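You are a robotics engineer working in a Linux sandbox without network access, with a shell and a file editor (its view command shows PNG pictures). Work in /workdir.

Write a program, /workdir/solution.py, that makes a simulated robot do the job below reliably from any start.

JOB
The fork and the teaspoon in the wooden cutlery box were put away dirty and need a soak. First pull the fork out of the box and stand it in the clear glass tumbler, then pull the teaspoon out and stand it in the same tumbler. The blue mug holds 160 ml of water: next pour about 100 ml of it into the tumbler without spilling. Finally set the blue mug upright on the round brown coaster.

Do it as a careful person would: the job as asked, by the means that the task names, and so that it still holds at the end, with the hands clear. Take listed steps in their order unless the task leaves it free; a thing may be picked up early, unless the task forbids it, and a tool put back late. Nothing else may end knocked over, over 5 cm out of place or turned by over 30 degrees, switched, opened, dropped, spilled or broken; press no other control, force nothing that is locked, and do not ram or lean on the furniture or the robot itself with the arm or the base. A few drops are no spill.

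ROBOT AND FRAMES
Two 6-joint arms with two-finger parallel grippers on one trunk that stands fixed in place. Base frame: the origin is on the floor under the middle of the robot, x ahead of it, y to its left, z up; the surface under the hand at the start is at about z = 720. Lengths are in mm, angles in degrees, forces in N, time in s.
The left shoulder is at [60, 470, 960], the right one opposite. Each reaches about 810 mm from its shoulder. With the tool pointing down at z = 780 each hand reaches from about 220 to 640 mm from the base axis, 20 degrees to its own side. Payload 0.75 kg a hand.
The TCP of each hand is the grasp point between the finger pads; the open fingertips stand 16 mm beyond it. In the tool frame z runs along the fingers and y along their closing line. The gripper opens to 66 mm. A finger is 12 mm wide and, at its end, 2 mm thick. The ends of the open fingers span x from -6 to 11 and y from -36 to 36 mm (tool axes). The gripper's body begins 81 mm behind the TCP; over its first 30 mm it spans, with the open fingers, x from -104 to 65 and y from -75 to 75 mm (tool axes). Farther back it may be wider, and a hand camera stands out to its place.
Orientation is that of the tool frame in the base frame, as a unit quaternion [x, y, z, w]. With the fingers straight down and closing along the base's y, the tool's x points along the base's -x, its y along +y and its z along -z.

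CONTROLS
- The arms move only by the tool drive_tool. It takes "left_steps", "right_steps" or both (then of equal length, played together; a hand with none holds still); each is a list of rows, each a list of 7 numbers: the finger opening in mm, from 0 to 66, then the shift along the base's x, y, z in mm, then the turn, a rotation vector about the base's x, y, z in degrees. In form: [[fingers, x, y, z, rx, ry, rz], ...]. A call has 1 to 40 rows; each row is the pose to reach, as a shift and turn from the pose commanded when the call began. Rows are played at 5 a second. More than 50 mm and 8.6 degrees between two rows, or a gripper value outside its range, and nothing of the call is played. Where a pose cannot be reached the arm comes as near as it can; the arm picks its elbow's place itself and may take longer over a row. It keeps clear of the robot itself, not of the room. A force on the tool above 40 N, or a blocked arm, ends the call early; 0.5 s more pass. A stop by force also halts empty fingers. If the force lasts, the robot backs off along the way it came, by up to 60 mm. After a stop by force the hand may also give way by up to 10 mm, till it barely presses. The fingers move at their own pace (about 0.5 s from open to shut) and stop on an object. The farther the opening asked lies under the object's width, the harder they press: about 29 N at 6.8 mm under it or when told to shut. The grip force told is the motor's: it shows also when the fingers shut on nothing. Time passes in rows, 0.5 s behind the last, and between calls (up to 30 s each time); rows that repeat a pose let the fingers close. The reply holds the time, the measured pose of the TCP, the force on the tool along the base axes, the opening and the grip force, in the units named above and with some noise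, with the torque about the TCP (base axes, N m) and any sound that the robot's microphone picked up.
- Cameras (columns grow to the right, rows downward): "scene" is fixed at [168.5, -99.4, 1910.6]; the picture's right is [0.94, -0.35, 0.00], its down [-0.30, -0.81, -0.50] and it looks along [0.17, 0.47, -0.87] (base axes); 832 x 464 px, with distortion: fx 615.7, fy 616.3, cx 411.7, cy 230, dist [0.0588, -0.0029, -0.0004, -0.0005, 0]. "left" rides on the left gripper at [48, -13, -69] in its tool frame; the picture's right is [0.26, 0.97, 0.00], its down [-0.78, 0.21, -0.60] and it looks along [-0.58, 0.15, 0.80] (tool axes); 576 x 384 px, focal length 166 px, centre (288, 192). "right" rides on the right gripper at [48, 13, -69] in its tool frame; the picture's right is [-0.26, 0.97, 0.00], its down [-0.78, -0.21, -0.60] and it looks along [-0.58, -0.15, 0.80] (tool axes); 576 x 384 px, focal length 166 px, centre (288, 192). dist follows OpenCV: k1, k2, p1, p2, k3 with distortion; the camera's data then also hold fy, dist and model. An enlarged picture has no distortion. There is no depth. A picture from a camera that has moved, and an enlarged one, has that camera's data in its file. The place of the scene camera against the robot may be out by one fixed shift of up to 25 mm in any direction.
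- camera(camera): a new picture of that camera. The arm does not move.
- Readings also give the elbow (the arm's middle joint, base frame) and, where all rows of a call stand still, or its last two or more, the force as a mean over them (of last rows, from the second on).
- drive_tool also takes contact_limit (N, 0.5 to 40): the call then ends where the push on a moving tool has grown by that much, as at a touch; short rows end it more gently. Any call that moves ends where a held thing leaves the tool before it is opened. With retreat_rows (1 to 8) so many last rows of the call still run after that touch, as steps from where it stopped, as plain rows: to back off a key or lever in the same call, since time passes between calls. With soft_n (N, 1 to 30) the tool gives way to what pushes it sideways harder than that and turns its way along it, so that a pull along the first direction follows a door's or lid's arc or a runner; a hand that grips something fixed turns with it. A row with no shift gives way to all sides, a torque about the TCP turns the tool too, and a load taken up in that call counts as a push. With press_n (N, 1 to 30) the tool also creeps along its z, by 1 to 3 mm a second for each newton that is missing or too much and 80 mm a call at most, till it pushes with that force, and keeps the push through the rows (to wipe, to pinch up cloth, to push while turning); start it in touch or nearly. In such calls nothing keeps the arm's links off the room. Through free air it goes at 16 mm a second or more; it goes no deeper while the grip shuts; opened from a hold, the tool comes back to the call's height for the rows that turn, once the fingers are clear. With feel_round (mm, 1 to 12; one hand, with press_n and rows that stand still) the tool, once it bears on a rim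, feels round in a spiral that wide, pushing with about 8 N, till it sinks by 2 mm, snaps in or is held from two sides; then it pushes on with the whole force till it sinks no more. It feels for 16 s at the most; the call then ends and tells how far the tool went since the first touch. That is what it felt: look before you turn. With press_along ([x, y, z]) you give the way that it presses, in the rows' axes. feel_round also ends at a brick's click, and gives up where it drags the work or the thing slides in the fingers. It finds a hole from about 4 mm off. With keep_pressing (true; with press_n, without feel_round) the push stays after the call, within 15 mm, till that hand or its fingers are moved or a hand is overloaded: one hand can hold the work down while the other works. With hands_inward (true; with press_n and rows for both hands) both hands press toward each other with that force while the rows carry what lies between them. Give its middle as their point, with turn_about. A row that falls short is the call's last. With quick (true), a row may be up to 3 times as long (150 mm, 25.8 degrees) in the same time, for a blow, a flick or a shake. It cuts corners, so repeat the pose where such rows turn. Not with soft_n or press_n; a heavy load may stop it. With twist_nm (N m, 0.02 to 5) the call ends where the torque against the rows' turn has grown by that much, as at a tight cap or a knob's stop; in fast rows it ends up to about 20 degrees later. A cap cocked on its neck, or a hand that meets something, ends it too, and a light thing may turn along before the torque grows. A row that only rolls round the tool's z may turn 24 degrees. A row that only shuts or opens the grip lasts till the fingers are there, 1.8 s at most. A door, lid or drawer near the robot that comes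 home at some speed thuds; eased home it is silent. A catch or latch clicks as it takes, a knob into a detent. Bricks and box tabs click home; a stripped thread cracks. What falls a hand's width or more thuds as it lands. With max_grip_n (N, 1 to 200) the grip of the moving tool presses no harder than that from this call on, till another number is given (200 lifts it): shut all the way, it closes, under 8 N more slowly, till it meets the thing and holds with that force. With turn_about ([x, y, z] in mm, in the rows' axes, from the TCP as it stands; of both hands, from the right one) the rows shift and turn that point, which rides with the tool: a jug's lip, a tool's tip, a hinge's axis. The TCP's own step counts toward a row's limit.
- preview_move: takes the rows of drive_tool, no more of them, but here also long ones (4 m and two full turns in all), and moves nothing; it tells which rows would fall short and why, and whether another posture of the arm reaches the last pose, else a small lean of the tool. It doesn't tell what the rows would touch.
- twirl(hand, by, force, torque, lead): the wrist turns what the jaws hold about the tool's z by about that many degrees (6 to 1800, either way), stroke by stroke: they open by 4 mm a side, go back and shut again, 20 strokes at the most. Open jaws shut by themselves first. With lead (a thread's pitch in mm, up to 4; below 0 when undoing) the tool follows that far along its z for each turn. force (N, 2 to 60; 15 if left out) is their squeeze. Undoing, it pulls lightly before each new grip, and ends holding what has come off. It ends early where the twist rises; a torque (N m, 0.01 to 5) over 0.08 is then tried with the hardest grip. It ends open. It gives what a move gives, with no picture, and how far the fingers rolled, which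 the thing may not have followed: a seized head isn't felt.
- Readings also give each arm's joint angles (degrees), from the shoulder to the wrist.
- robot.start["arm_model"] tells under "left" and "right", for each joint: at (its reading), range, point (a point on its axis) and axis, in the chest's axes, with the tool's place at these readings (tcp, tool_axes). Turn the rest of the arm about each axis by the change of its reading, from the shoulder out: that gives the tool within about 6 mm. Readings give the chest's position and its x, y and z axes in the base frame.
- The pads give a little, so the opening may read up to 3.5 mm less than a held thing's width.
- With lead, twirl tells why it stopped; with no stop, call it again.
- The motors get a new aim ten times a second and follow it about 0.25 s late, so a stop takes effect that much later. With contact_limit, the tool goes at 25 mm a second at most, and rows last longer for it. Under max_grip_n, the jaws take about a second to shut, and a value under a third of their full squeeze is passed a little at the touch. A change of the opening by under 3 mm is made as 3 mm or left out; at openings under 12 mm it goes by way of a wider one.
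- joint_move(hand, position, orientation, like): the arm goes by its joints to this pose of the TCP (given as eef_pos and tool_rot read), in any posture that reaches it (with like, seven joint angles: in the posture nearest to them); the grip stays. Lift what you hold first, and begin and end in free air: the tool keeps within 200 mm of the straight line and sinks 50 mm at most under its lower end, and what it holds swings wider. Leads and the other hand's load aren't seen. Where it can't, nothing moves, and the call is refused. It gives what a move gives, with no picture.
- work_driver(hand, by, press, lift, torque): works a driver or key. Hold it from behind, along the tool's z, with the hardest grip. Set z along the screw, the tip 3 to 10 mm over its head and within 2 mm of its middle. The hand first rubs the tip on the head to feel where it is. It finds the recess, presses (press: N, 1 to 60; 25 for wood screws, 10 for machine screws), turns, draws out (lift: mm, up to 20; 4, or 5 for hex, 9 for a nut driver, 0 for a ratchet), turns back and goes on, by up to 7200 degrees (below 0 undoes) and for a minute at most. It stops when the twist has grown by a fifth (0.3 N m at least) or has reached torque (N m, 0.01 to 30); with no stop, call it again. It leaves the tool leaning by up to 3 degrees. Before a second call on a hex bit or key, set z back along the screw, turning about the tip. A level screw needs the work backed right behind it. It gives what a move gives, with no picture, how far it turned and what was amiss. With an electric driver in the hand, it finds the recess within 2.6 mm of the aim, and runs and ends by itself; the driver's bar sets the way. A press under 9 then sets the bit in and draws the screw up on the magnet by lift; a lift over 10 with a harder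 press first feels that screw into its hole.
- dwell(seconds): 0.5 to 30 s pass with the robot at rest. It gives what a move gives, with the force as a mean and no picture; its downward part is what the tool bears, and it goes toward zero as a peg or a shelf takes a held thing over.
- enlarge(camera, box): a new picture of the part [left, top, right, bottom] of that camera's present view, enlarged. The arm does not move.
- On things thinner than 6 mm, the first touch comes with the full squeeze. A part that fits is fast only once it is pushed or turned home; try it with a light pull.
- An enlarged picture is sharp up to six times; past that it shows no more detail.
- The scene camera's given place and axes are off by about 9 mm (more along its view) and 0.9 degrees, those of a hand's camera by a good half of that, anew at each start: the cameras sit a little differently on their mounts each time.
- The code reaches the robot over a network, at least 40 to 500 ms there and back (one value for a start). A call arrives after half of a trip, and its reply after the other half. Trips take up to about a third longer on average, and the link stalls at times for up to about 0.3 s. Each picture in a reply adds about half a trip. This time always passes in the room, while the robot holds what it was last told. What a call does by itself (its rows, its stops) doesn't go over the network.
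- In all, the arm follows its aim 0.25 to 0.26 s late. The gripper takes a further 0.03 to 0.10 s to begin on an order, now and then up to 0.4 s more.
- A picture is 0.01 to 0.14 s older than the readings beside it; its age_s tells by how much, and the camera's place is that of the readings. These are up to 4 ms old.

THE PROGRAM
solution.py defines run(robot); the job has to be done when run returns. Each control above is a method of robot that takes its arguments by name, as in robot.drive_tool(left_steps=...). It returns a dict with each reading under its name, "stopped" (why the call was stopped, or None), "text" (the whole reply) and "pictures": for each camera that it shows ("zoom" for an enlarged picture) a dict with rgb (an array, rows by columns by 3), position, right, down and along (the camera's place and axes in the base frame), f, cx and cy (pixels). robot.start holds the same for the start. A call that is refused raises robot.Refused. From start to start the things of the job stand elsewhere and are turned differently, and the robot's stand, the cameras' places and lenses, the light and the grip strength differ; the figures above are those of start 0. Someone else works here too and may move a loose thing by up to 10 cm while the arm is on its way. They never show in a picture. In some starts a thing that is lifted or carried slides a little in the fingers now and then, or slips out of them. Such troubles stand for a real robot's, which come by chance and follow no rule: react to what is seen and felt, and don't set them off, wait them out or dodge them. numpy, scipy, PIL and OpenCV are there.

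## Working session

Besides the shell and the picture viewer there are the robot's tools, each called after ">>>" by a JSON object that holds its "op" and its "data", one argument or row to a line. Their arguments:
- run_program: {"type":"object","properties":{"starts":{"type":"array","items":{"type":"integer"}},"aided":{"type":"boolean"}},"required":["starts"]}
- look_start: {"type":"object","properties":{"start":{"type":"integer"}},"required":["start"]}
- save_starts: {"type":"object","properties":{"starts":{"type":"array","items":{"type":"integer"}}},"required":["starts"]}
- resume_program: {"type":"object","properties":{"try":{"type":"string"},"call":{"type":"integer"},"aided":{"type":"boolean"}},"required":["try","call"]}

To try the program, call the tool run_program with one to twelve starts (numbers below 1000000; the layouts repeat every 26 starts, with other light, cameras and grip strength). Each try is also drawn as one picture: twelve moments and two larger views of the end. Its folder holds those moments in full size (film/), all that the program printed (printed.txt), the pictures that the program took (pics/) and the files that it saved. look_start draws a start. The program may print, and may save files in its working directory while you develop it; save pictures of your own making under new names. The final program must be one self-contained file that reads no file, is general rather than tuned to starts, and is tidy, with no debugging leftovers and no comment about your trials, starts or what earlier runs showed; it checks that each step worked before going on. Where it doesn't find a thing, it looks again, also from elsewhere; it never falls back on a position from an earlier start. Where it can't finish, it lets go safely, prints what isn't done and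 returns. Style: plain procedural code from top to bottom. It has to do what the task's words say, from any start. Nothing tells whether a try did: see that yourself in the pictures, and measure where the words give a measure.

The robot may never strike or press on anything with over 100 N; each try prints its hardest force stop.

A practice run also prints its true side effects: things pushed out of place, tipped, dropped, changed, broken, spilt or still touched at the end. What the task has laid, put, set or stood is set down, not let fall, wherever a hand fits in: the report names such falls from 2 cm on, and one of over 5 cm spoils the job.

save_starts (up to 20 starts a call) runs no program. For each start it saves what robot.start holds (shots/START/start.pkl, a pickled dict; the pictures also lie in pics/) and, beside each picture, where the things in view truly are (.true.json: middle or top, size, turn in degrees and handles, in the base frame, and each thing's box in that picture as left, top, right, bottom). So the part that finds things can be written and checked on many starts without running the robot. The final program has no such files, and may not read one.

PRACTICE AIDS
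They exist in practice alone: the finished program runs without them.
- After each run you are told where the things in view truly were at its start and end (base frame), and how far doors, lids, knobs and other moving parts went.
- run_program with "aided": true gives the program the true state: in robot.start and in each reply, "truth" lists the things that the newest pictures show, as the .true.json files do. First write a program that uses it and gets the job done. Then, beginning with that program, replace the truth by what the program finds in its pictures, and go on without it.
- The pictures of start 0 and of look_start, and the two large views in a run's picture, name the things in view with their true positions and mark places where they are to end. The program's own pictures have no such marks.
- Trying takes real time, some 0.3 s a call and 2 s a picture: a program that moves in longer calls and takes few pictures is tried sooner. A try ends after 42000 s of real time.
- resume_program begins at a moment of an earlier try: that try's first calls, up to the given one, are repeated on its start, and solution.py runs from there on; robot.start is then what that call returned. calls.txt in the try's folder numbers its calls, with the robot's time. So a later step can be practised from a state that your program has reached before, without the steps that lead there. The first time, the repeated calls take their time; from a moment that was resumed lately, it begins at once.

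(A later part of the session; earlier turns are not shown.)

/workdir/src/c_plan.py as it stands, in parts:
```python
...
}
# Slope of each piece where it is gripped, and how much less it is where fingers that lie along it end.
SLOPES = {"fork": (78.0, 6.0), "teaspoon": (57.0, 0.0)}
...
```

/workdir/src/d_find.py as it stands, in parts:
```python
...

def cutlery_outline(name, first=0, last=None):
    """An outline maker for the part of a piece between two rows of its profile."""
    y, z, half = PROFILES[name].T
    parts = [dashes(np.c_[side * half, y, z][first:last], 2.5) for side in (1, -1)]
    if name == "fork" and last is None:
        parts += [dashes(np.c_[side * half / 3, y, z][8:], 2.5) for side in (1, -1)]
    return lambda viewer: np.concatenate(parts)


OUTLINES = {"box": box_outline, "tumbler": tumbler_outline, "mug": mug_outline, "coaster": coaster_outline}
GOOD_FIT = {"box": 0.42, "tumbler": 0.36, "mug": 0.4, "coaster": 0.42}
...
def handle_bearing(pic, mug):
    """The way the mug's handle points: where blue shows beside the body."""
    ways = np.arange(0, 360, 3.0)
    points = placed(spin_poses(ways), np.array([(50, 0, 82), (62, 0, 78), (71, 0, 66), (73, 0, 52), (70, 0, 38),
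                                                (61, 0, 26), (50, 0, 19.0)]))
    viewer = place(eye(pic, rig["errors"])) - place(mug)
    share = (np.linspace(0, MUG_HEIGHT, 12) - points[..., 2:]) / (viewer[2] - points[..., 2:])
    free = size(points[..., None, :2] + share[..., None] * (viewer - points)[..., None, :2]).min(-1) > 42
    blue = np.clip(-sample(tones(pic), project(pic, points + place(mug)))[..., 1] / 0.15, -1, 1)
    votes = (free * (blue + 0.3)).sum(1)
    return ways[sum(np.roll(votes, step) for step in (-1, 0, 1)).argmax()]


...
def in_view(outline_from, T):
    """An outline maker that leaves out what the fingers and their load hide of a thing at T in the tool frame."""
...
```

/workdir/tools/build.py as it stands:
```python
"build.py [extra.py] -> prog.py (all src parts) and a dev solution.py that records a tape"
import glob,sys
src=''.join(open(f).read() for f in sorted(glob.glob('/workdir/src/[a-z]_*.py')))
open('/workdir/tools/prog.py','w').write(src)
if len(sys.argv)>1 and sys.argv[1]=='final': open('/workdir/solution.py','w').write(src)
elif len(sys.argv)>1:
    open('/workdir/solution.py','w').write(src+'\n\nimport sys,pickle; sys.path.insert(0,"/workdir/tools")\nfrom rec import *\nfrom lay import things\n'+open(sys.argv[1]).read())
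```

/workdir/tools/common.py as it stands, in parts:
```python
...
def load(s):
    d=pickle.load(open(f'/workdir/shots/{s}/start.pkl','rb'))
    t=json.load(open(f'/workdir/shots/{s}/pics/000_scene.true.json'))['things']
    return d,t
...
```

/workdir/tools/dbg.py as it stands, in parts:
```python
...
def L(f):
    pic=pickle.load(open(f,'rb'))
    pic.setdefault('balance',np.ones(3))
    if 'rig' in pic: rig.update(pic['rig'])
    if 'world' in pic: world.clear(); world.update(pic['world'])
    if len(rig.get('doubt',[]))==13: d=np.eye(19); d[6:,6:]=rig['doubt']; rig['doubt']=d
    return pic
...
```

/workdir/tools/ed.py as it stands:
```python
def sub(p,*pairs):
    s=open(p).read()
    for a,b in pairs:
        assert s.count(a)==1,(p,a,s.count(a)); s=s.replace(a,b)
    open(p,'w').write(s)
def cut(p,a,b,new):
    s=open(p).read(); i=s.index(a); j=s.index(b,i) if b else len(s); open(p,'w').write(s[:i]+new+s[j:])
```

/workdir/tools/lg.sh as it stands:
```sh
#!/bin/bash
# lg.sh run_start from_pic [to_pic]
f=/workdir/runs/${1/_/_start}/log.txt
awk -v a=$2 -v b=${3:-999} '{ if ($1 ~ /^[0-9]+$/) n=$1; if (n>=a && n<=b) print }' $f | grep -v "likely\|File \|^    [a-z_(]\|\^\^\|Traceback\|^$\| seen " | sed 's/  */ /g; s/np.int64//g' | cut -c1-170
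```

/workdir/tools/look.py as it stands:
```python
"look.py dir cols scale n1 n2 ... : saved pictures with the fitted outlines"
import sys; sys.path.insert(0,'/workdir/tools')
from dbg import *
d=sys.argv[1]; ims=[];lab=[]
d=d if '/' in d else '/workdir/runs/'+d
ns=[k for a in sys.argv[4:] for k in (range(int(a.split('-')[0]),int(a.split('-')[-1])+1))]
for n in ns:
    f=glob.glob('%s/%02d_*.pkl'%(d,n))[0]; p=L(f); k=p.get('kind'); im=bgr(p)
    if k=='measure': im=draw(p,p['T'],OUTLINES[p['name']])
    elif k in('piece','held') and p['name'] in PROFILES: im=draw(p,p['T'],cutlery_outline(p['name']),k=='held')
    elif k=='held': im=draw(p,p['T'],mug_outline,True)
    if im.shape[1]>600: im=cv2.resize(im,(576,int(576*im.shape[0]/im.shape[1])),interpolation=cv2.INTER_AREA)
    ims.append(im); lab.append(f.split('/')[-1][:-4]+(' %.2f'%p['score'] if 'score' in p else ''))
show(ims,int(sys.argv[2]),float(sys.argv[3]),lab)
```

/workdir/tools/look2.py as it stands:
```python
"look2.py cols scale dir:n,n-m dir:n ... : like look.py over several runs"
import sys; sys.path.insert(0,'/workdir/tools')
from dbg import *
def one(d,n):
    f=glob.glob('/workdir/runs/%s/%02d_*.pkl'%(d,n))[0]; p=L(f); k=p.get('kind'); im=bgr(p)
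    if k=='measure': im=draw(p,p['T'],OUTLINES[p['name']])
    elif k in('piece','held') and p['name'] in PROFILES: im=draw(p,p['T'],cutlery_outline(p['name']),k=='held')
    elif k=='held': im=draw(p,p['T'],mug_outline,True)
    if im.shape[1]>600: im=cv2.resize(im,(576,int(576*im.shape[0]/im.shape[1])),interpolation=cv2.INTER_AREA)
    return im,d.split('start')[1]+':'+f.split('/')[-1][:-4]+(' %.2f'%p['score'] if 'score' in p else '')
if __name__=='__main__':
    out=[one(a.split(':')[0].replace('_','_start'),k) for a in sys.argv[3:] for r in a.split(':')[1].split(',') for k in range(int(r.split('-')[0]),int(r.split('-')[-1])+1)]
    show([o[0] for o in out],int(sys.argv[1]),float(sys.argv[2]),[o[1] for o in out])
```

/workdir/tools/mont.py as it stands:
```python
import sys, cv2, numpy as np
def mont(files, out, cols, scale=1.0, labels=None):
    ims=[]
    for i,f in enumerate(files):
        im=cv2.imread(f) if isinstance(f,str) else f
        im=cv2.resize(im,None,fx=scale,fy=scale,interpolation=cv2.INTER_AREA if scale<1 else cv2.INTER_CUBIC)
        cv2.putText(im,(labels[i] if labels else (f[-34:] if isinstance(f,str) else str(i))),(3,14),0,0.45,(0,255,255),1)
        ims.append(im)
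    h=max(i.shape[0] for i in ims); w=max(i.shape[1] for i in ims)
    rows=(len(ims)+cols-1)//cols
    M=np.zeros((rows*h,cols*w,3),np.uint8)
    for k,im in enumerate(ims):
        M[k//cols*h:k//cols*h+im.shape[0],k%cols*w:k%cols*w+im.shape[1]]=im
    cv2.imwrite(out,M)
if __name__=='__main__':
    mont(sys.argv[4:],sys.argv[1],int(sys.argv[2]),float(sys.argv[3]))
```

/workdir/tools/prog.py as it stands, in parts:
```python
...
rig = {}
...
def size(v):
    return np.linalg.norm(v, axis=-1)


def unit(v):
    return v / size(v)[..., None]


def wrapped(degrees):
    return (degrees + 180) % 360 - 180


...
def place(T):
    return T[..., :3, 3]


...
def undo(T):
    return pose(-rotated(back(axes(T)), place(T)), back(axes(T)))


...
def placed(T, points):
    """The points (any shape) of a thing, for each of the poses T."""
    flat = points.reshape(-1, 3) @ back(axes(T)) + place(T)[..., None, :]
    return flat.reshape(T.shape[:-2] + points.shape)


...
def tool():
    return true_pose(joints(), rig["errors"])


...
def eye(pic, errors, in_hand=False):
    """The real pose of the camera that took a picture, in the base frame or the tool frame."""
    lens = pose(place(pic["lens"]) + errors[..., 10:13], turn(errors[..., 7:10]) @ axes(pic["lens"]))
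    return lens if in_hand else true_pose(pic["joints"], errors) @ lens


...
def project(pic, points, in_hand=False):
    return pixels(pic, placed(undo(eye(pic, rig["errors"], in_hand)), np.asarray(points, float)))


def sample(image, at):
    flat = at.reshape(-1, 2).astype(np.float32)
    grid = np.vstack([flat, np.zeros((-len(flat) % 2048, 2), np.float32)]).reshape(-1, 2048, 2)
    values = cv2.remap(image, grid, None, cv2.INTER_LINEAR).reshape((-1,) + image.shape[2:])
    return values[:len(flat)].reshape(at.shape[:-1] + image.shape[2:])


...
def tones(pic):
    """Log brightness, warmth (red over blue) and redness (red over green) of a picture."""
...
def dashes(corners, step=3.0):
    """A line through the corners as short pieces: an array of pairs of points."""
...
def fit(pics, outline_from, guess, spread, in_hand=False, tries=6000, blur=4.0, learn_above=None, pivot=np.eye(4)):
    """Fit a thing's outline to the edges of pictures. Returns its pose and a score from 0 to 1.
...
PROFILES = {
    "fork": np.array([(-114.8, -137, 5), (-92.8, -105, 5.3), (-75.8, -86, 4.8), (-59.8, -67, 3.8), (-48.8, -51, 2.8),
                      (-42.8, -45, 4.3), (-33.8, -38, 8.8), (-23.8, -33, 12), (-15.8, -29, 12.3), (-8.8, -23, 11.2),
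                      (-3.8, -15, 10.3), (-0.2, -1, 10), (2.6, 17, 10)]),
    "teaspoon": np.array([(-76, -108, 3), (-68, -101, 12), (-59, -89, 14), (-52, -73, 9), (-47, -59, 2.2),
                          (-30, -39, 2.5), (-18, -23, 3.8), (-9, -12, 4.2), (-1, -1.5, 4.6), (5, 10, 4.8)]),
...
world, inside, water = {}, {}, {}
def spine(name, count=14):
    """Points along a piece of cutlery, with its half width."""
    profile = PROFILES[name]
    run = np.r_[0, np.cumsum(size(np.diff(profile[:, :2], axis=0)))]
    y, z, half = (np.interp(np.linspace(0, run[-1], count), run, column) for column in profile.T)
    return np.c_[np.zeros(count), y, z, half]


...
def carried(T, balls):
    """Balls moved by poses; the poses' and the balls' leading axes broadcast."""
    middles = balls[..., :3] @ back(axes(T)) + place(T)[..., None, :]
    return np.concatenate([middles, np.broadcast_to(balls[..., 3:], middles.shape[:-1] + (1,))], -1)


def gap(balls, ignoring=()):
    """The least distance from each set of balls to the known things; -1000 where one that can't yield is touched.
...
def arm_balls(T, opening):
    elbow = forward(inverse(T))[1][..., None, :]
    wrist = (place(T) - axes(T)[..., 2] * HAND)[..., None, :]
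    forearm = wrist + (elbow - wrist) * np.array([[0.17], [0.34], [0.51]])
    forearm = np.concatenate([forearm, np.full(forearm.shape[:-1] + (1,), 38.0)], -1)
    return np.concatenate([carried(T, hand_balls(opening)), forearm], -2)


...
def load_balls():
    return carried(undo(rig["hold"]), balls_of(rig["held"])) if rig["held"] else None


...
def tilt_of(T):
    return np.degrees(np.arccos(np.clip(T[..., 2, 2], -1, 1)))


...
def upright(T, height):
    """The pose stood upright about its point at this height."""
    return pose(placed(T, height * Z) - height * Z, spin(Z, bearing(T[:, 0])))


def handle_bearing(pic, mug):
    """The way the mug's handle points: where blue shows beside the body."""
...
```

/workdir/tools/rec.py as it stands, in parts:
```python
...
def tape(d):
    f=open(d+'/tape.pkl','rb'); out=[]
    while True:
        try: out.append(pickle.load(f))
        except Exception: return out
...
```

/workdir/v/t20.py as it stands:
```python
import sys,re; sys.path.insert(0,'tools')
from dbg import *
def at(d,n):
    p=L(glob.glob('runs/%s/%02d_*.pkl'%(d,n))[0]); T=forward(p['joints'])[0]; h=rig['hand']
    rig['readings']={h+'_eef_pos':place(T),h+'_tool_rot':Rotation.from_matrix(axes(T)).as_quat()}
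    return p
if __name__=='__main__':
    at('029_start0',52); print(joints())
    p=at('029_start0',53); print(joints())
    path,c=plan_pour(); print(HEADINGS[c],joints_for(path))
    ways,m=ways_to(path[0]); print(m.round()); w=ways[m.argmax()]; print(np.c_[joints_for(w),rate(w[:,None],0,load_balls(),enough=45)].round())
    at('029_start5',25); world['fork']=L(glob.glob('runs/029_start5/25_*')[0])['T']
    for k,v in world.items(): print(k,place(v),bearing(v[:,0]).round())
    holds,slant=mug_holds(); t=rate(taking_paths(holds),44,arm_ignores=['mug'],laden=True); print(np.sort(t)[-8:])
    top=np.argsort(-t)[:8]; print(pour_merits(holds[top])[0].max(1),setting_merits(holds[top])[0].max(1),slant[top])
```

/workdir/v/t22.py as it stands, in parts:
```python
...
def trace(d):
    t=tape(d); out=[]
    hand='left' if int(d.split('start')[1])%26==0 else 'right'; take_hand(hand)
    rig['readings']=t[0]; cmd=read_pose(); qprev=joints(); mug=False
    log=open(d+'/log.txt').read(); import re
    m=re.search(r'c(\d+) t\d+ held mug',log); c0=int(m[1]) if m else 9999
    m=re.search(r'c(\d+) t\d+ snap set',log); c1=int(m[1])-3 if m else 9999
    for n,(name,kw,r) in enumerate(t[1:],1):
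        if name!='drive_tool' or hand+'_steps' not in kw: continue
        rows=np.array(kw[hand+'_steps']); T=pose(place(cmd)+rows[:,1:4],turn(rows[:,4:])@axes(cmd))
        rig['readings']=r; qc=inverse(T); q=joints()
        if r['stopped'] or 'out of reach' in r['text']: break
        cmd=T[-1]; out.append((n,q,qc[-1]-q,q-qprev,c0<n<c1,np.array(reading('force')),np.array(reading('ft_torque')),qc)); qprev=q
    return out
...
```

```bash
cd /workdir; tools/lg.sh 032_27 12 | grep -v "measure box\|measure tumbler\| piece " | cut -c1-150
```

```text
 12 c41 t75 measure coaster 0.71 [463.3 -21.3 723.2] moved [ 3.3 -5.3 3.2] [ 0.1 -0.7 -0. ] 
 13 c44 t80 measure mug 0.86 [325.5 118. 725.2] moved [-2.5 -4. 5.2] [ 0.3 -1.2 -0. ] 
 15 c54 t100 measure mug 0.86 [311.6 124.3 725.2] moved [ 8.1 -11. -0. ] [ 0. -0. 0.] 
 16 c57 t105 measure mug 0.82 [316.3 127.4 725.2] moved [-5.6 -0.9 -0. ] [0. 0. 0.] 
 17 c60 t111 measure mug 0.88 [317. 124. 725.2] moved [ 0.7 3.4 -0. ] [ 0. 0. -0.] 
 18 c63 t117 measure mug 0.82 [315.6 124.8 725.2] moved [ 0.8 -1.3 -0. ] [0. 0. 0.] 
 19 c67 t125 measure mug 0.87 [315.9 125.6 724.8] moved [-0.6 -0.6 -0.3] [ 0.2 0.3 -0. ] 
 20 c70 t131 measure mug 0.80 [318.1 126.3 725.1] moved [-2.9 0.8 0.3] [0.1 0.3 0. ] 
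 21 c70 t131 grasp mug [ -54.8 25.3 109.2 -0.7 46.6 -111.4] slant 0 [ 1. -35.3 75. ]
 21 c72 t136 slid [-0.1 0.3 -0.5]
 21 c75 t140 held mug 0.76 [ -0. -35.5 74.4] moved [-1.3 -0.8 0.3] [-0.8 0.5 0.4] 
 22 c75 t140 water 49.0 0.074 tilt 0.9 ml 160 w 4.8
 22 c79 t147 held mug 0.78 [ 1.1 -35. 75.1] moved [ 1.3 0.1 -0.7] [-0.7 -0.2 -1.1] 
 23 c79 t147 water 49.0 0.076 tilt 0.7 ml 160 w 4.8
 23 c82 t157 held mug 0.81 [ 0.1 -34.4 76.6] moved [-0.6 -1. -1.5] [-0.5 -0.2 0.7] 
 24 c82 t157 water 48.5 0.038 tilt 0.7 ml 158 w 4.1
 24 c85 t163 slid [ 0.9 0.8 -1.4]
 24 c87 t169 snap set [285.8 12.4 799.3] w 4.1
 26 c96 t183 measure mug 0.86 [247.9 2.8 723.3] moved [ 1.6 3.7 -0.5] [ 0.2 -0.4 -0. ] 
 27 c100 t196 measure mug 0.68 [252.2 -8.2 722.2] moved [-9.5 -5.6 -1.1] [-0.3 -0.7 0. ] 
 30 c107 t210 grasp fork [ 52.1 57.6 54.8 -72.1 43.9 83.5] steep 24.0
 31 c110 t216 slid [ 0.1 0.2 -0.3]
 31 c112 t221 lifted 1.4 33.1 [-1.5 -0.1 -4.6]
 31 c114 t222 held fork 0.40 [3.6 0.8 4.5] moved [ 1.5 0.7 -0.5] [-0.7 2.9 -2.9] 
 33 c121 t240 held fork 0.39 [2.1 0.9 4.7] moved [0.8 0.4 1.3] [ 0.8 -0.7 -0.6] 
 34 c121 t240 stand fork ((15), (1)) [ 30.6 20.6 115. 40.4 88.9 -148.4]
 34 c123 t246 slid [1.5 1.2 0.7]
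 34 c123 t246 snap down [ 222.8 -234.7 891.2] w 1.4
 36 c128 t249 held fork 0.43 [4.4 1.2 4.4] moved [-0.4 0.2 -0.7] [ 0.6 1.2 -0.8] 
 TRUTH c129 fork [ 248. -192. 820.] -> [ 247. -194. 810.] -123.0
 TRUTH c130 fork [ 247. -194. 810.] -> [ 255. -200. 809.] -116.0
 43 c148 t290 grasp teaspoon [ 43.5 59.3 51.8 -51.4 31.8 36.5] steep 24.0
 44 c151 t295 slid [ 0.1 -0.3 -0.4]
 44 c153 t300 lifted 0.0 29.1 [ 0.1 -0. -2.4]
 44 c155 t302 held teaspoon 0.38 [3.4 0.2 4. ] moved [ 1.1 0.2 -0. ] [-4.2 -3.5 -0.9] 
 48 c166 t323 held teaspoon 0.47 [ 1.1 -1.4 3.7] moved [1.8 0.1 2.7] [-1.7 -5.4 -0.6] 
 49 c166 t323 stand teaspoon ((2), (4)) [ 24.9 37.8 103.4 67.4 84. -109.9]
 TRUTH c168 fork [ 255. -200. 809.] -> [ 260. -206. 814.] -123.0
 49 c169 t331 slid [0.6 0.5 0. ]
 49 c169 t331 snap down [ 314.2 -155.5 855.2] w 0.0
 51 c174 t334 held teaspoon 0.40 [-0.2 -1.8 3.7] moved [2.3 0.4 4. ] [-0.9 -6. 1. ] 
 TRUTH c175 fork [ 260. -206. 814.] -> [ 256. -201. 809.] -114.0
 TRUTH c175 teaspoon [ 287. -163. 798.] -> [ 278. -159. 788.] -174.0
 58 c190 t365 measure mug 0.75 [251.1 -7.2 724.5] moved [2.1 0.7 2.3] [-0.1 -0.7 -0. ] 
 59 c190 t365 water 50.0 0.059 tilt 0.0 ml 163 w 66.0
 59 c194 t374 measure mug 0.76 [253.1 -6.3 724.2] moved [-2.6 -1.4 -0.3] [-0.3 1.3 0. ] 
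 60 c197 t380 measure mug 0.73 [249.1 -9.8 722.1] moved [-2.8 1.7 -2.1] [0.4 0.5 0. ] 
 61 c197 t380 grasp mug [54. 42.4 82.7 48.2 54.5 77.5] slant 36 [-53.2 -33.5 65.2]
 61 c201 t388 slid [ 1.1 0.5 -0. ]
 61 c204 t391 held mug 0.85 [-48.5 -35.4 70.9] moved [3.3 5.6 0.1] [ 1.7 -0.4 -3.1] 
 62 c204 t391 water 48.0 0.047 tilt 1.8 ml 156 w 7.8
 [c206 t=398] stopped in row 7 (right hand): the held thing left the tool; the commanded pose is now the measured one
 c206 follow STOP err [ 0.1 0.1 0.3 -1.4 0. 0.7] lever [ 0. 495. 261. -120. -50. -23.] F [-2. -0. -1.] q [54. 38. 82. 48. 58. 80.] w 0.0 25.6
 62 c206 t397 retry a move ended early: stopped in row 7 (right hand): the held thing left the tool; the commanded pose is now the measured one
 62 c212 t409 measure mug 0.77 [247.8 1.6 724.6] moved [ 1.1 -4.6 -1.4] [-0.7 -0.5 0. ] 
 63 c215 t414 measure mug 0.70 [244.9 1.8 722. ] moved [ 1.4 -1.1 -2.6] [-0. 0.6 0. ] 
 64 c215 t414 grasp mug [60.4 38.7 84.8 25.5 62.9 65.2] slant 20 [-29.4 34.3 74.4]
 64 c216 t418 slid [-0.1 0.2 0.3]
 TRUTH c217 mug [240. 25. 767.] -> [235. 27. 768.] 83.0
 64 c219 t422 held mug 0.80 [-27. 39.5 73.1] moved [-0.3 -4.7 0.3] [-2. 2.7 3.7] 
 65 c219 t422 water 49.5 0.033 tilt 3.4 ml 162 w 6.1
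 65 c223 t429 held mug 0.79 [-23.3 36.2 76.2] moved [ 5.6 0.2 -1.4] [ 0.2 -3.8 0.4] 
 66 c223 t429 water 49.0 0.037 tilt 2.4 ml 160 w 5.4
 67 c230 t450 held mug 0.77 [-15. 37.1 78.5] moved [ 6.6 -5.6 0.4] [-3.3 -4.8 0.8] 
 68 c230 t450 water 50.5 0.051 tilt 31.9 ml 165 w 4.4
 68 c231 t455 pour 140.0 [[64.0, 23.0, 101.0, -35.0, 85.0, 31.0], [74.0, 37.0, 96.0, -50.0, 105.0, 48.0]]
 68 c233 t456 held mug 0.82 [-12. 43.1 75.3] moved [-1.7 -6.2 3.7] [-4.6 2.2 1. ] 
 69 c233 t456 water 54.25 0.019 tilt 40.7 ml 179 w 4.8
 TRUTH c234 fork [ 256. -201. 809.] -> [ 259. -205. 809.] -111.0
 TRUTH c234 teaspoon [ 278. -159. 788.] -> [ 280. -163. 790.] -178.0
 TRUTH c235 fork [ 259. -205. 809.] -> [ 277. -218. 810.] -94.0
 TRUTH c235 tumbler [ 265. -172. 766.] -> [ 272. -181. 772.] 53.0
 TRUTH c235 teaspoon [ 280. -163. 790.] -> [ 290. -180. 791.] 169.0
 [c235 t=460] stopped in row 3 (right hand): the force on the tool passed its limit at 40 N (the readings are from after the
 TRUTH c236 fork [ 277. -218. 810.] -> [ 271. -215. 810.] -97.0
 TRUTH c236 tumbler [ 272. -181. 772.] -> [ 269. -178. 771.] 53.0
 TRUTH c236 teaspoon [ 290. -180. 791.] -> [ 286. -177. 790.] 171.0
 69 c238 t462 held mug 0.87 [-10.4 39.2 78.8] moved [ 4.3 2. -2.8] [ 1.7 -3.5 -0.1] 
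 70 c238 t462 water 47.0 0.036 tilt 48.3 ml 152 w 4.1
 70 c238 t462 poured 74.79959604459087 {'full': 163.4299145874806, 'poured': 11.271028592240015}
 70 c238 t462 snap poured [ 324.8 -216.9 918.9] w 4.1
 72 c243 t466 held mug 0.77 [-10.5 39. 78.1] moved [-0.1 0.3 0.7] [0.3 0. 0. ] 
 73 c243 t466 water 46.75 0.029 tilt 48.5 ml 151 w 4.1
 TRUTH c244 fork [ 271. -215. 810.] -> [ 262. -202. 809.] -105.0
 TRUTH c244 tumbler [ 269. -178. 771.] -> [ 264. -171. 766.] 52.0
 TRUTH c244 teaspoon [ 286. -177. 790.] -> [ 279. -167. 786.] 177.0
 73 c244 t469 retry row 12 steps farther than a row can; nothing moved
 74 c251 t484 held mug 0.73 [-10.2 37.2 80. ] moved [ 1.6 1.1 -1.8] [ 0.5 -1.5 -0.4] 
 75 c251 t484 water 50.5 0.069 tilt 32.2 ml 165 w 4.1
 TRUTH c252 fork [ 262. -202. 809.] -> [ 266. -208. 810.] -102.0
 TRUTH c252 tumbler [ 264. -171. 766.] -> [ 267. -174. 768.] 52.0
 TRUTH c252 teaspoon [ 279. -167. 786.] -> [ 282. -172. 788.] 173.0
 75 c252 t488 pour 140.0 [[64.0, 21.0, 104.0, -36.0, 82.0, 32.0], [75.0, 35.0, 99.0, -52.0, 102.0, 49.0]]
 75 c254 t489 held mug 0.77 [-9.3 38.9 77.6] moved [-0.6 -1.7 2.5] [-1.3 0.9 0.4] 
 76 c254 t489 water 51.5 0.038 tilt 44.2 ml 169 w 4.1
 TRUTH c255 fork [ 266. -208. 810.] -> [ 261. -202. 809.] -106.0
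 TRUTH c255 tumbler [ 267. -174. 768.] -> [ 264. -171. 766.] 52.0
 TRUTH c255 teaspoon [ 282. -172. 788.] -> [ 279. -167. 786.] 177.0
 76 c255 t492 retry row 12 steps farther than a row can; nothing moved
 77 c262 t508 held mug 0.71 [-6.6 35.8 79.8] moved [ 4.3 0.7 -1.6] [ 0.5 -3.9 -0.5] 
 78 c262 t508 water 50.5 0.063 tilt 34.0 ml 165 w 3.7
 78 c263 t512 pour 140.0 [[64.0, 19.0, 106.0, -37.0, 78.0, 32.0], [75.0, 33.0, 101.0, -53.0, 100.0, 48.0]]
 78 c265 t513 held mug 0.79 [-4.9 41.6 76.5] moved [-2.3 -5.4 3.5] [-4.4 2.5 0.5] 
 79 c265 t513 water 54.5 0.031 tilt 40.9 ml 180 w 4.4
 79 c266 t516 stop row 12 steps farther than a row can; nothing moved
 TRUTH c267 fork [ 261. -202. 809.] -> [ 255. -199. 809.] -118.0
 TRUTH c267 teaspoon [ 279. -167. 786.] -> [ 278. -161. 787.] -176.0
 79 c270 t526 held mug 0.91 [-4.9 36.1 80.1] moved [ 3.8 4.5 -3.2] [ 3.4 -3.5 -0.5] 
 80 c270 t526 water 49.5 0.059 tilt 2.7 ml 162 w 3.7
 80 c273 t532 slid [1. 0.3 1.1]
 80 c275 t537 snap set [ 435.4 -245.8 801.9] w 3.7
cpu 35
```

```bash
cd /workdir && cat > v/t30.py <<'E'
import sys; sys.path.insert(0,'v')
from t20 import *
d=sys.argv[1]
for n in sys.argv[2:]:
    p=at(d,int(n)); rig['hold']=undo(p['T']); B=carried(tool(),load_balls()); A=arm_balls(tool(),4)
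    print(n,'tilt %.0f'%tilt_of(tool()@p['T']),' '.join('%s %.0f/%.0f'%(k,gap(B,set(world)-{k}),gap(A,set(world)-{k})) for k in('fork','teaspoon','tumbler','kettle')), 'handle',placed(tool()@p['T'],np.array([67,0,50.])))
for k in('fork','teaspoon','tumbler'): print(k,place(world[k]),placed(world[k],spine(k)[0,:3]) if k in PROFILES else '')
E
python3 v/t30.py 032_start27 67 68 69; tools/lg.sh 032_27 52 57 | grep "piece\|tumbler";  python3 tools/look2.py 3 0.8 032_27:56,57,68,69,70,71
```

```text
67 tilt 32 fork 43/55 teaspoon 41/55 tumbler 47/55 kettle 56/55 handle [ 305.5 -278.   942.7]
68 tilt 41 fork 35/55 teaspoon 20/55 tumbler 20/55 kettle 50/55 handle [ 314.  -274.3  898. ]
69 tilt 48 fork 33/55 teaspoon 26/55 tumbler 26/55 kettle 49/55 handle [ 306.1 -276.8  902.4]
fork [ 236.7 -257.9  868.5] [ 283.3 -149.9  733.9]
teaspoon [ 322.  -159.2  837. ] [ 239.9 -167.5  733.9]
tumbler [ 269.9 -174.5  721.3] 
 52 c180 t348 measure tumbler 0.68 [ 270.7 -178.3 719.3] moved [-0.3 1. -1.2] [-0.1 0.5 -0. ] 
 53 c185 t356 measure tumbler 0.70 [ 272.9 -175.4 719. ] moved [ 1.3 2.7 -0.3] [ 0.9 -0.4 0. ] 
 54 c187 t358 piece fork 0.62 [ 239.1 -260.3 866.2] moved [0. 0. 0.] [0. 0. 0.] 
 55 c187 t358 piece fork 0.54 [ 239.2 -257.2 865.8] moved [ 1.2 -2.8 -0.5] [-0.4 -3.7 -5.5] 
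 56 c187 t358 piece teaspoon 0.34 [ 324.4 -161.6 834.7] moved [0. 0. 0.] [0. 0. 0.] 
 57 c187 t358 piece teaspoon 0.40 [ 325.2 -157.7 835.4] moved [3.8 0.4 1.3] [-0. 0.7 -1.6] 
```

View /workdir/v/a.png

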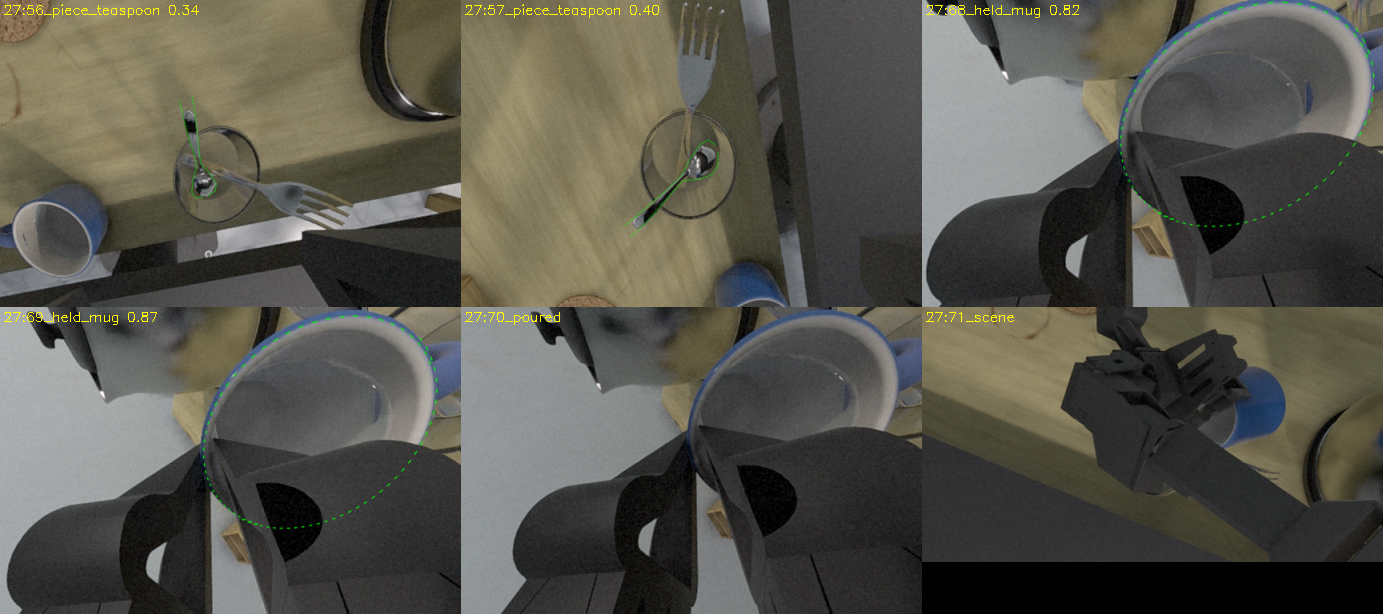

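```bash
cd /workdir && cat > v/t31.py <<'E'
"handle bearing vs truth for all mug measures"
import sys,re; sys.path.insert(0,'v')
from t20 import *
bad=[]
for d in sys.argv[1:]:
  for D in sorted(glob.glob('runs/%s_start*'%d)):
    t=tape(D); o=D[5:]
    for m in re.finditer(r'(\d+) c(\d+) t\d+ measure mug (\S+)',open(D+'/log.txt').read()):
        if float(m[3])<0.4: continue
        p=at(D[5:],int(m[1])); T=upright(p['T'],94)
        tr=[x for x in t[int(m[2])][2].get('truth',[]) if x['name']=='mug' and size(x['centre'][:2]-place(T)[:2])<50]
        if not tr: continue
        e=wrapped(handle_bearing(p,T)-tr[0]['yaw']); v=place(eye(p,rig['errors']))-place(T)
        o+=' %s:%.0f'%(m[1],e)+('*' if size(v)<260 else '')
        if abs(e)>15 and size(v)>260: bad.append('%s:%s'%(D[5:].replace('start',''),m[1]))
    print(o)
print(*bad)
E
python3 v/t31.py 029 031 032
```

```text
029_start0 20:0 48:-3 49:-3 50:0*
029_start1 13:-2 41:-2 42:-2 43:-2*
029_start11 13:-1 41:-1 42:-1 43:-34* 62:-1
029_start2 13:0 42:-3 43:3 44:0* 59:1
029_start5 13:-1
029_start8 13:0 41:3 42:3 43:0*
031_start26 20:-3 49:138 50:123 51:111* 64:1
031_start27 13:-2 41:-2 42:-2 43:-2*
031_start29 13:0 41:0 42:0 43:0* 60:-2
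031_start30 13:1 42:-89 43:1 44:1*
031_start31 13:-1
031_start34 13:0 41:0 42:0 43:0* 59:1
031_start37 13:-1
031_start40 13:0 41:0 42:0 43:0* 56:-3
031_start50 13:-70 15:-1 43:-1 44:-70 45:-1*
031_start51 13:-3 41:-3 42:-3 43:0* 58:-4
032_start27 13:-2 15:1 16:1 17:1 18:1 19:1 20:1* 26:-1 27:2 58:110 59:-1 60:2* 62:118 63:58*
032_start30 13:1 43:1 44:1 45:1* 59:0
032_start37 13:-1 44:-1 45:-1 46:-1* 59:1
032_start50 14:-1 16:-1 17:-1 18:-1 19:-112 20:-1 21:-1* 27:-2 28:1 57:1 58:1 59:-2* 72:1 73:145* 80:0
031_26:49 031_26:50 031_30:42 031_50:13 031_50:44 032_27:58 032_27:62 032_50:19
```

```bash
cd /workdir && python3 tools/look2.py 4 0.6 031_26:49 031_26:50 031_30:42 031_50:13 031_50:44 032_27:58 032_27:62 032_50:19
```

```text
(no output)
```

View /workdir/v/a.png

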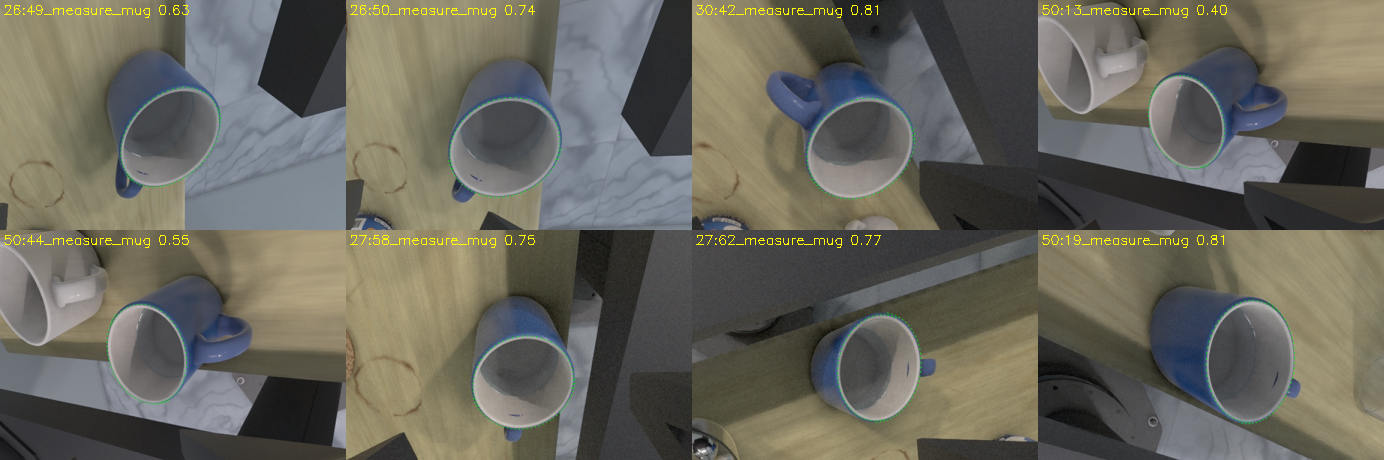

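```bash
cd /workdir && python3 - <<'E'
import sys; sys.path.insert(0,'tools')
from ed import *
sub('src/d_find.py',('''    blue = np.clip(-sample(tones(pic), project(pic, points + place(mug)))[..., 1] / 0.15, -1, 1)
    votes = (free * (blue + 0.3)).sum(1)
''','''    blue = np.clip(-sample(tones(pic), project(pic, points + place(mug)))[..., 1], 0, 0.6)
    beside = np.minimum(np.roll(blue, 8, 0), np.roll(blue, -8, 0))
    votes = (free * (blue - beside - 0.15)).sum(1) / np.sqrt(free.sum(1) + 1)
'''))
sub('tools/dbg.py',("    pic.setdefault('balance',np.ones(3))\n","""    if 'balance' not in pic:
        fs=sorted(glob.glob(f.rsplit('/',1)[0]+'/*_survey.pkl')); c=np.roll(pickle.load(open(fs[-1],'rb'))['rgb'],110,1)[-25:,:220].mean((0,1))/[1,1.04,1.08] if fs else np.ones(3); pic['balance']=c.mean()/c
"""))
E
python3 tools/build.py; python3 v/t31.py 029 031 032
```

```text
029_start0 20:0 48:0 49:0 50:0*
029_start1 13:-2 41:-2 42:-2 43:160*
029_start11 13:-1 41:-1 42:-1 43:-31* 62:-4
029_start2 13:0 42:0 43:3 44:3* 59:4
029_start5 13:-1
029_start8 13:3 41:3 42:3 43:0*
031_start26 20:0 49:3 50:3 51:-3* 64:1
031_start27 13:-2 41:-2 42:-2 43:1*
031_start29 13:0 41:0 42:0 43:0* 60:-2
031_start30 13:1 42:1 43:1 44:1*
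031_start31 13:-1
031_start34 13:0 41:0 42:0 43:0* 59:1
031_start37 13:-1
031_start40 13:0 41:0 42:0 43:-3* 56:-3
031_start50 13:-1 15:-1 43:-1 44:-1 45:-1*
031_start51 13:0 41:-3 42:0 43:-3* 58:-4
032_start27 13:-2 15:1 16:1 17:1 18:1 19:1 20:1* 26:-1 27:2 58:2 59:-1 60:2* 62:-2 63:1*
032_start30 13:1 43:1 44:1 45:1* 59:0
032_start37 13:-1 44:-1 45:-1 46:2* 59:1
032_start50 14:-1 16:-1 17:-1 18:-1 19:-1 20:-1 21:-4* 27:-2 28:1 57:1 58:1 59:-2* 72:1 73:106* 80:0
```

```bash
cd /workdir && for s in 50 37 30; do echo == $s; grep -h "lifted\|grasp \|slid\|held \|TRUTH\|poured\| off \|pour " runs/032_start$s/log.txt | grep -v snap | sed 's/  */ /g; s/ t[0-9]* / /' | cut -c1-110 | { [ $s = 50 ] && cat || grep -v "held mug"; }; done
```

```text
== 50
 22 c75 grasp mug [-57.7 30.7 99.1 1.1 51. 82.3] slant 0 [ 1. -35.3 75. ]
 22 c79 slid [ 0.5 -1.3 1.3]
 22 c82 held mug 0.81 [ -1.4 -35.8 75.2] moved [ 4.2 -1.5 1.1] [-0.9 -2.1 1.1] 
 23 c86 held mug 0.82 [ -0.3 -34.5 76.4] moved [ 0.3 1.7 -1.1] [ 1.1 -0.6 -0.4] 
 24 c89 held mug 0.80 [ 0.8 -33.8 76.7] moved [-0.2 1.2 -0.3] [ 0.7 0. -0.3] 
 25 c93 slid [ 2. 1.4 -0.1]
 31 c115 grasp fork [ 45.2 52.5 72.9 -100.9 45.3 111. ] steep 16.0
 32 c120 slid [-0.3 -0.3 -1. ]
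 32 c122 lifted 1.3 32.9 [-0.3 0.9 -2.3]
 32 c124 held fork 0.46 [-2.3 -2.3 0.6] moved [-0.6 -0.8 7. ] [ 0.4 -4.4 0.2] 
 34 c130 held fork 0.46 [-0.8 -2.7 1.8] moved [ 0.7 -0.8 -1.6] [-1.4 -1.7 -2.1] 
 35 c132 slid [ 0.6 -1.4 -1.2]
 37 c137 held fork 0.45 [-1.1 -2.5 3. ] moved [ 1.2 0.2 -0.3] [-1.1 -3.1 -1.1] 
 TRUTH c138 fork [337. -83. 818.] -> [346. -92. 809.] 71.0
 44 c157 grasp teaspoon [ 38.1 57.8 54.7 -56.6 39.6 40.6] steep 32.0
 45 c161 slid [ 0.3 -1.1 -0.2]
 45 c163 lifted 1.0 33.9 [-1.3 0.7 0.9]
 45 c165 held teaspoon 0.77 [4.1 0.5 3.6] moved [ 0.4 0.2 -0.6] [-1.7 -1.5 -0.8] 
 47 c171 held teaspoon 0.65 [5.2 2.1 4.8] moved [ 0.4 0.6 -2.2] [-0.6 -0.6 -0.5] 
 TRUTH c173 fork [346. -92. 809.] -> [340. -89. 810.] 72.0
 48 c173 slid [ 0.8 -0.7 -1.2]
 50 c178 held teaspoon 0.79 [ 3.5 -0.1 3.1] moved [-0.4 -0.7 3.2] [ 0. -0.6 -0.8] 
 TRUTH c179 teaspoon [ 324. -128. 805.] -> [ 326. -133. 790.] 1.0
 60 c201 grasp mug [ 73.1 43.1 74.7 -8. 56.9 -121.9] slant 10 [-14. 34.8 76.2]
 60 c202 slid [0.9 0.3 0.3]
 60 c205 held mug 0.89 [-12.1 35.5 76.4] moved [3.9 1.8 0.5] [0.4 0.2 3.4] 
 61 c209 held mug 0.84 [-12. 34.3 76.9] moved [-0.1 1.3 -0.5] [ 1.4 -0.1 -0.3] 
 64 c217 held mug 0.84 [-11.5 35. 77.5] moved [ 0.7 -0.6 -0.5] [-0.2 -0.6 -0. ] 
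 65 c218 pour 170.0 [[60.0, 28.0, 91.0, -48.0, 66.0, 4.0], [71.0, 34.0, 100.0, -77.0, 80.0, 36.0]]
 65 c220 held mug 0.87 [-10.8 36.2 78.3] moved [ 1.1 -0.9 -0.6] [-0.7 -0.6 0.3] 
 66 c224 held mug 0.89 [-10.6 36.7 77.8] moved [ 0.3 -0.5 0.5] [-0.4 -0.2 0. ] 
 67 c224 poured 74.79959604459087 {'full': 163.4299145874806, 'poured': 107.0884659337261}
 69 c231 held mug 0.84 [-11.7 35. 77.2] moved [-1.6 1.3 0.4] [ 0.8 0.9 -0.3] 
 70 c232 slid [ 0.3 1.5 -1.2]
 TRUTH c238 mug [265. -6. 772.] -> [267. -5. 767.] 4.0
 74 c248 grasp mug [54.2 37.1 93.2 44.6 59.8 62.7] slant 36 [-53.2 33.5 65.2]
 74 c250 slid [ 0.1 -0.3 -0.9]
 TRUTH c251 mug [267. -5. 767.] -> [264. -1. 768.] 10.0
 74 c253 held mug 0.89 [-47.5 34. 69.3] moved [-4.4 4.7 0.3] [1.7 2.2 1.9] 
 75 c257 held mug 0.89 [-39.8 32.2 76.2] moved [-8.9 5.4 -1.6] [1.7 4.8 3.3] 
 77 c264 held mug 0.89 [-40.2 32.9 76.4] moved [ 0.8 0.3 -0.3] [-0. -0.4 0.1] 
 78 c268 slid [-0.5 1. 1.8]
 81 c279 off 4.495023092915647
== 37
 17 c54 grasp fork [ 36.6 38.6 73.1 -25.1 65.7 47.7] steep 72.0
 18 c60 slid [-0.1 0.3 -0.5]
 18 c62 lifted 2.9 32.7 [ 0.2 1.4 -0.8]
 18 c64 held fork 0.75 [ 3.2 -1.2 1.1] moved [ 0.2 -0.5 2.4] [2.7 0.3 0.6] 
 21 c72 held fork 0.70 [ 2.4 -1.3 0.4] moved [0.5 0.3 0.9] [-0.1 -1.8 0.3] 
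 22 c74 slid [0. 0.8 0.6]
 24 c79 held fork 0.67 [ 4.7 -0.3 1.7] moved [-1.8 0.3 -2.1] [-1.1 -3.7 0.6] 
 TRUTH c80 fork [ 213. -268. 823.] -> [ 210. -267. 808.] -102.0
 31 c99 grasp teaspoon [ 38. 43.1 83.7 -61.3 55.2 67.1] steep 48.0
 32 c102 slid [0.3 0.5 0.1]
 32 c104 lifted 1.3 32.7 [-0.4 -0.1 0.7]
 32 c106 held teaspoon 0.77 [3.8 0.1 3.1] moved [ 0.2 0.1 -0. ] [-1.7 0.1 -0.2] 
 34 c112 held teaspoon 0.83 [3.8 0.3 3.3] moved [ 0.1 0. -0.2] [-0.9 -0.4 -0.2] 
 TRUTH c114 fork [ 210. -267. 808.] -> [ 211. -271. 812.] -118.0
 35 c114 slid [0.3 0.2 0.2]
 37 c119 held teaspoon 0.77 [3.1 0.2 3.5] moved [0.7 0.1 0.4] [ 0.1 -1.5 0.4] 
 TRUTH c120 fork [ 211. -271. 812.] -> [ 207. -267. 809.] -115.0
 TRUTH c120 teaspoon [ 219. -215. 799.] -> [ 223. -227. 788.] -139.0
 47 c142 grasp mug [64.6 34.8 91. 1.5 51.2 58.1] slant 0 [ 1. 35.3 75. ]
 47 c145 slid [-0.6 -0.1 -0. ]
 51 c159 pour 160.0 [[70.0, 1.0, 134.0, -49.0, 58.0, 28.0], [87.0, 17.0, 134.0, -64.0, 82.0, 56.0]]
 53 c165 poured 75.39753763036539 {'full': 160.6121574394206, 'poured': 106.00320633235575}
 57 c177 slid [ 0.8 0.3 -0.3]
 60 c188 off 2.5605965266424713
== 30
 17 c54 grasp fork [ 35.6 43.3 68.7 -40.1 57.2 57.2] steep 56.0
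 18 c60 slid [-0.7 0.2 -0.9]
 18 c62 lifted 3.0 29.8 [-0.3 2.1 -2. ]
 18 c64 held fork 0.67 [2.1 0.4 2.1] moved [1.1 0.9 1.6] [ 3.2 -1.1 -1.4] 
 20 c70 held fork 0.60 [ 1.2 -1.2 0.4] moved [-0.2 -0.9 2.4] [ 1. -1.8 0.6] 
 21 c72 slid [ 0.3 -0.6 -1. ]
 23 c77 held fork 0.50 [ 1.6 -1.4 0.6] moved [-0.2 -0.3 -0.3] [-0.3 -0.5 0.7] 
 TRUTH c78 fork [ 252. -265. 820.] -> [ 248. -265. 809.] -116.0
 30 c97 grasp teaspoon [ 32.4 50.5 65.9 -53.9 53.1 47.1] steep 48.0
 31 c103 slid [1. 1. 1.8]
 31 c105 lifted 1.1 29.8 [ 0.7 -1.8 1.2]
 31 c107 held teaspoon 0.78 [5.3 2. 4.7] moved [ 0.2 0.5 -2.9] [-3.3 -0.6 -0.5] 
 33 c113 held teaspoon 0.89 [4.2 0.7 3.7] moved [ 0.2 -0.3 2. ] [ 0.9 -0.3 0.8] 
 TRUTH c115 fork [ 248. -265. 809.] -> [ 252. -267. 810.] -118.0
 34 c115 slid [-0.3 -0.1 -0.9]
 36 c120 held teaspoon 0.70 [4.3 1. 3.9] moved [ 0. 0.1 -0.4] [ 0.4 -0.7 -0.8] 
 TRUTH c121 fork [ 252. -267. 810.] -> [ 248. -266. 809.] -121.0
 TRUTH c121 teaspoon [ 253. -215. 800.] -> [ 257. -223. 788.] -106.0
 46 c143 grasp mug [67.4 37.3 86.5 -0.3 57.3 92.4] slant 0 [ 1. 35.3 75. ]
 46 c144 slid [-0.8 -0. 0.1]
 50 c158 pour 160.0 [[61.0, 4.0, 129.0, -55.0, 57.0, 26.0], [77.0, 18.0, 132.0, -75.0, 81.0, 57.0]]
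 52 c164 poured 74.99890990651572 {'full': 162.49066220479392, 'poured': 106.95627028062955}
 57 c177 slid [-1.2 -0.8 -1.2]
 60 c188 off 0.8424195875929796
```

```bash
cd /workdir && grep -h " water " runs/032_start{50,37,30}/log.txt | awk '{printf "%s@%d ", $10,$8} END{print ""}'; python3 tools/look2.py 3 0.8 032_27:44,48,51,31 032_50:32,37
```

```text
159@2 158@2 163@0 163@0 161@0 161@1 162@30 160@43 56@44 56@0 49@2 39@8 55@0 56@0 161@0 160@1 162@2 162@30 149@44 55@44 54@0 64@0 162@0 160@1 154@2 160@31 150@44 56@43 57@0 60@0 
```

View /workdir/v/a.png

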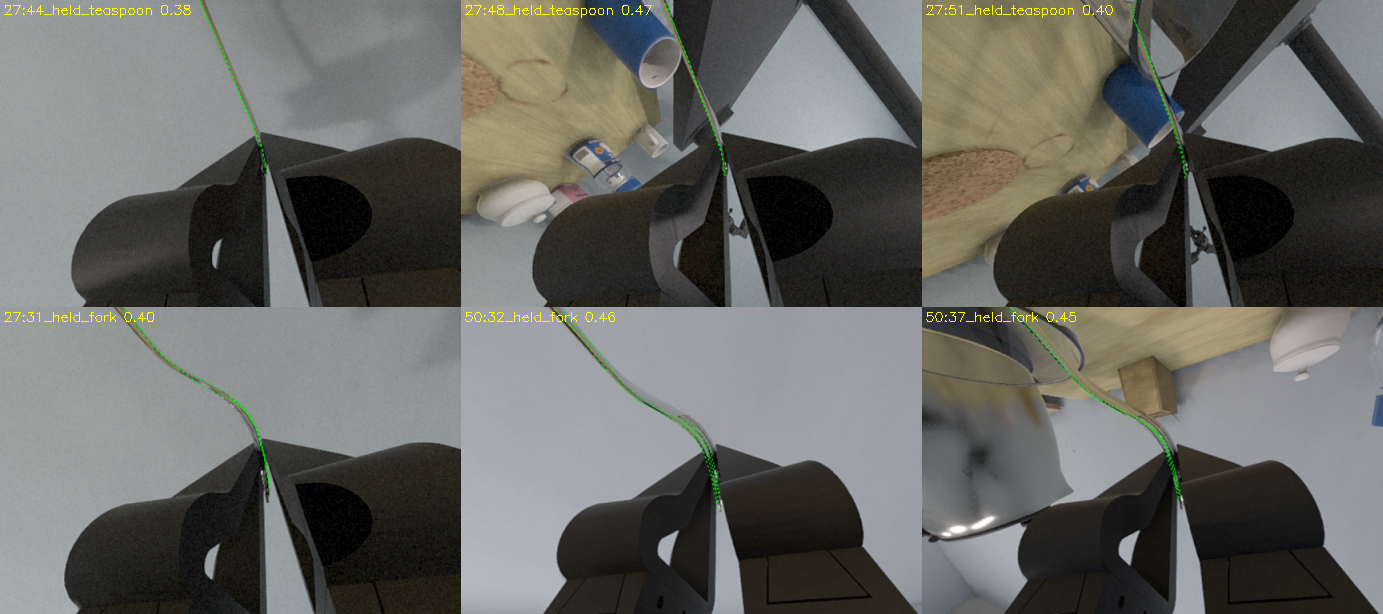

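```bash
cd /workdir && python3 - <<'E'
import sys; sys.path.insert(0,'tools')
from ed import *
cut('src/d_find.py','def cutlery_outline','OUTLINES =','''def cutlery_outline(name, first=0):
    """An outline maker for a piece from one row of its profile up."""
    y, z, half = PROFILES[name].T
    middle = np.c_[0 * y, y, z]
    normal = unit(np.cross(X, np.gradient(middle, axis=0)))
    tines = [dashes(np.c_[side * half / 3, y, z][8:], 2.5) for side in (1, -1) if name == "fork"]

    def outline_from(viewer):
        face = np.sign(((viewer - middle) * normal).sum(1, keepdims=True) * viewer[0])
        corner = np.outer(half, X) - face * normal * THICKNESS[name] / 2
        return np.concatenate([dashes((middle + side * corner)[first:], 2.5) for side in (1, -1)] + tines)
    return outline_from


''')
sub('src/c_plan.py',('# Slope of each','THICKNESS = {"fork": 2.2, "teaspoon": 2.0}\n# Slope of each'))
E
python3 tools/build.py; cat > v/t32.py <<'E'
import sys; sys.path.insert(0,'v')
from t20 import *
for f in sorted(glob.glob('runs/032*/*_held_[ft]*.pkl'))[::3]:
    d,n=f.split('/')[1],int(f.split('/')[2][:2]); p=at(d,n); name=p['name']; o='%s:%d %s'%(d[9:],n,name[:4])
    for t in (0,1.4,2.0,2.6):
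        THICKNESS[name]=t; g=p['guess']; T,sc=fit([p], in_view(cutlery_outline(name), g), g, [2, 1, 2.5, 4, 2.5, 2], True)
        o+=' | %.2f %s'%(sc,(placed(T,spine(name)[0,:3])-placed(g,spine(name)[0,:3])).round())
    print(o)
E
python3 v/t32.py
```

```text
27:31 fork | 0.40 [  4.  -1. -11.] | 0.36 [-0. -6. -6.] | 0.32 [-3. -6. -0.] | 0.32 [-6. -6.  3.]
27:44 teas | 0.38 [ -3. -10.   5.] | 0.36 [ 1. -9.  0.] | 0.35 [-1. -9.  4.] | 0.33 [-2. -9.  9.]
30:18 fork | 0.67 [ 0. 10.  2.] | 0.66 [-2. 10.  5.] | 0.64 [-5. 10.  6.] | 0.58 [-4. 10.  5.]
30:31 teas | 0.78 [ 1. -6.  2.] | 0.77 [-1. -4.  2.] | 0.75 [-3. -4.  3.] | 0.69 [-4. -4.  4.]
37:18 fork | 0.75 [-0.  7.  1.] | 0.60 [ 9.  7. -4.] | 0.58 [ 4.  5. -2.] | 0.60 [11.  8. -6.]
37:32 teas | 0.77 [-0. -4. -0.] | 0.74 [-2. -7.  2.] | 0.75 [-3. -8.  3.] | 0.71 [-4. -8.  4.]
50:32 fork | 0.46 [-9. -1.  8.] | 0.44 [-0.  1. -8.] | 0.43 [-1.  0. -6.] | 0.41 [-3. -1. -2.]
50:45 teas | 0.77 [-1. -3.  2.] | 0.74 [-1. -7.  4.] | 0.72 [-3. -7.  6.] | 0.62 [-3. -7.  7.]
```

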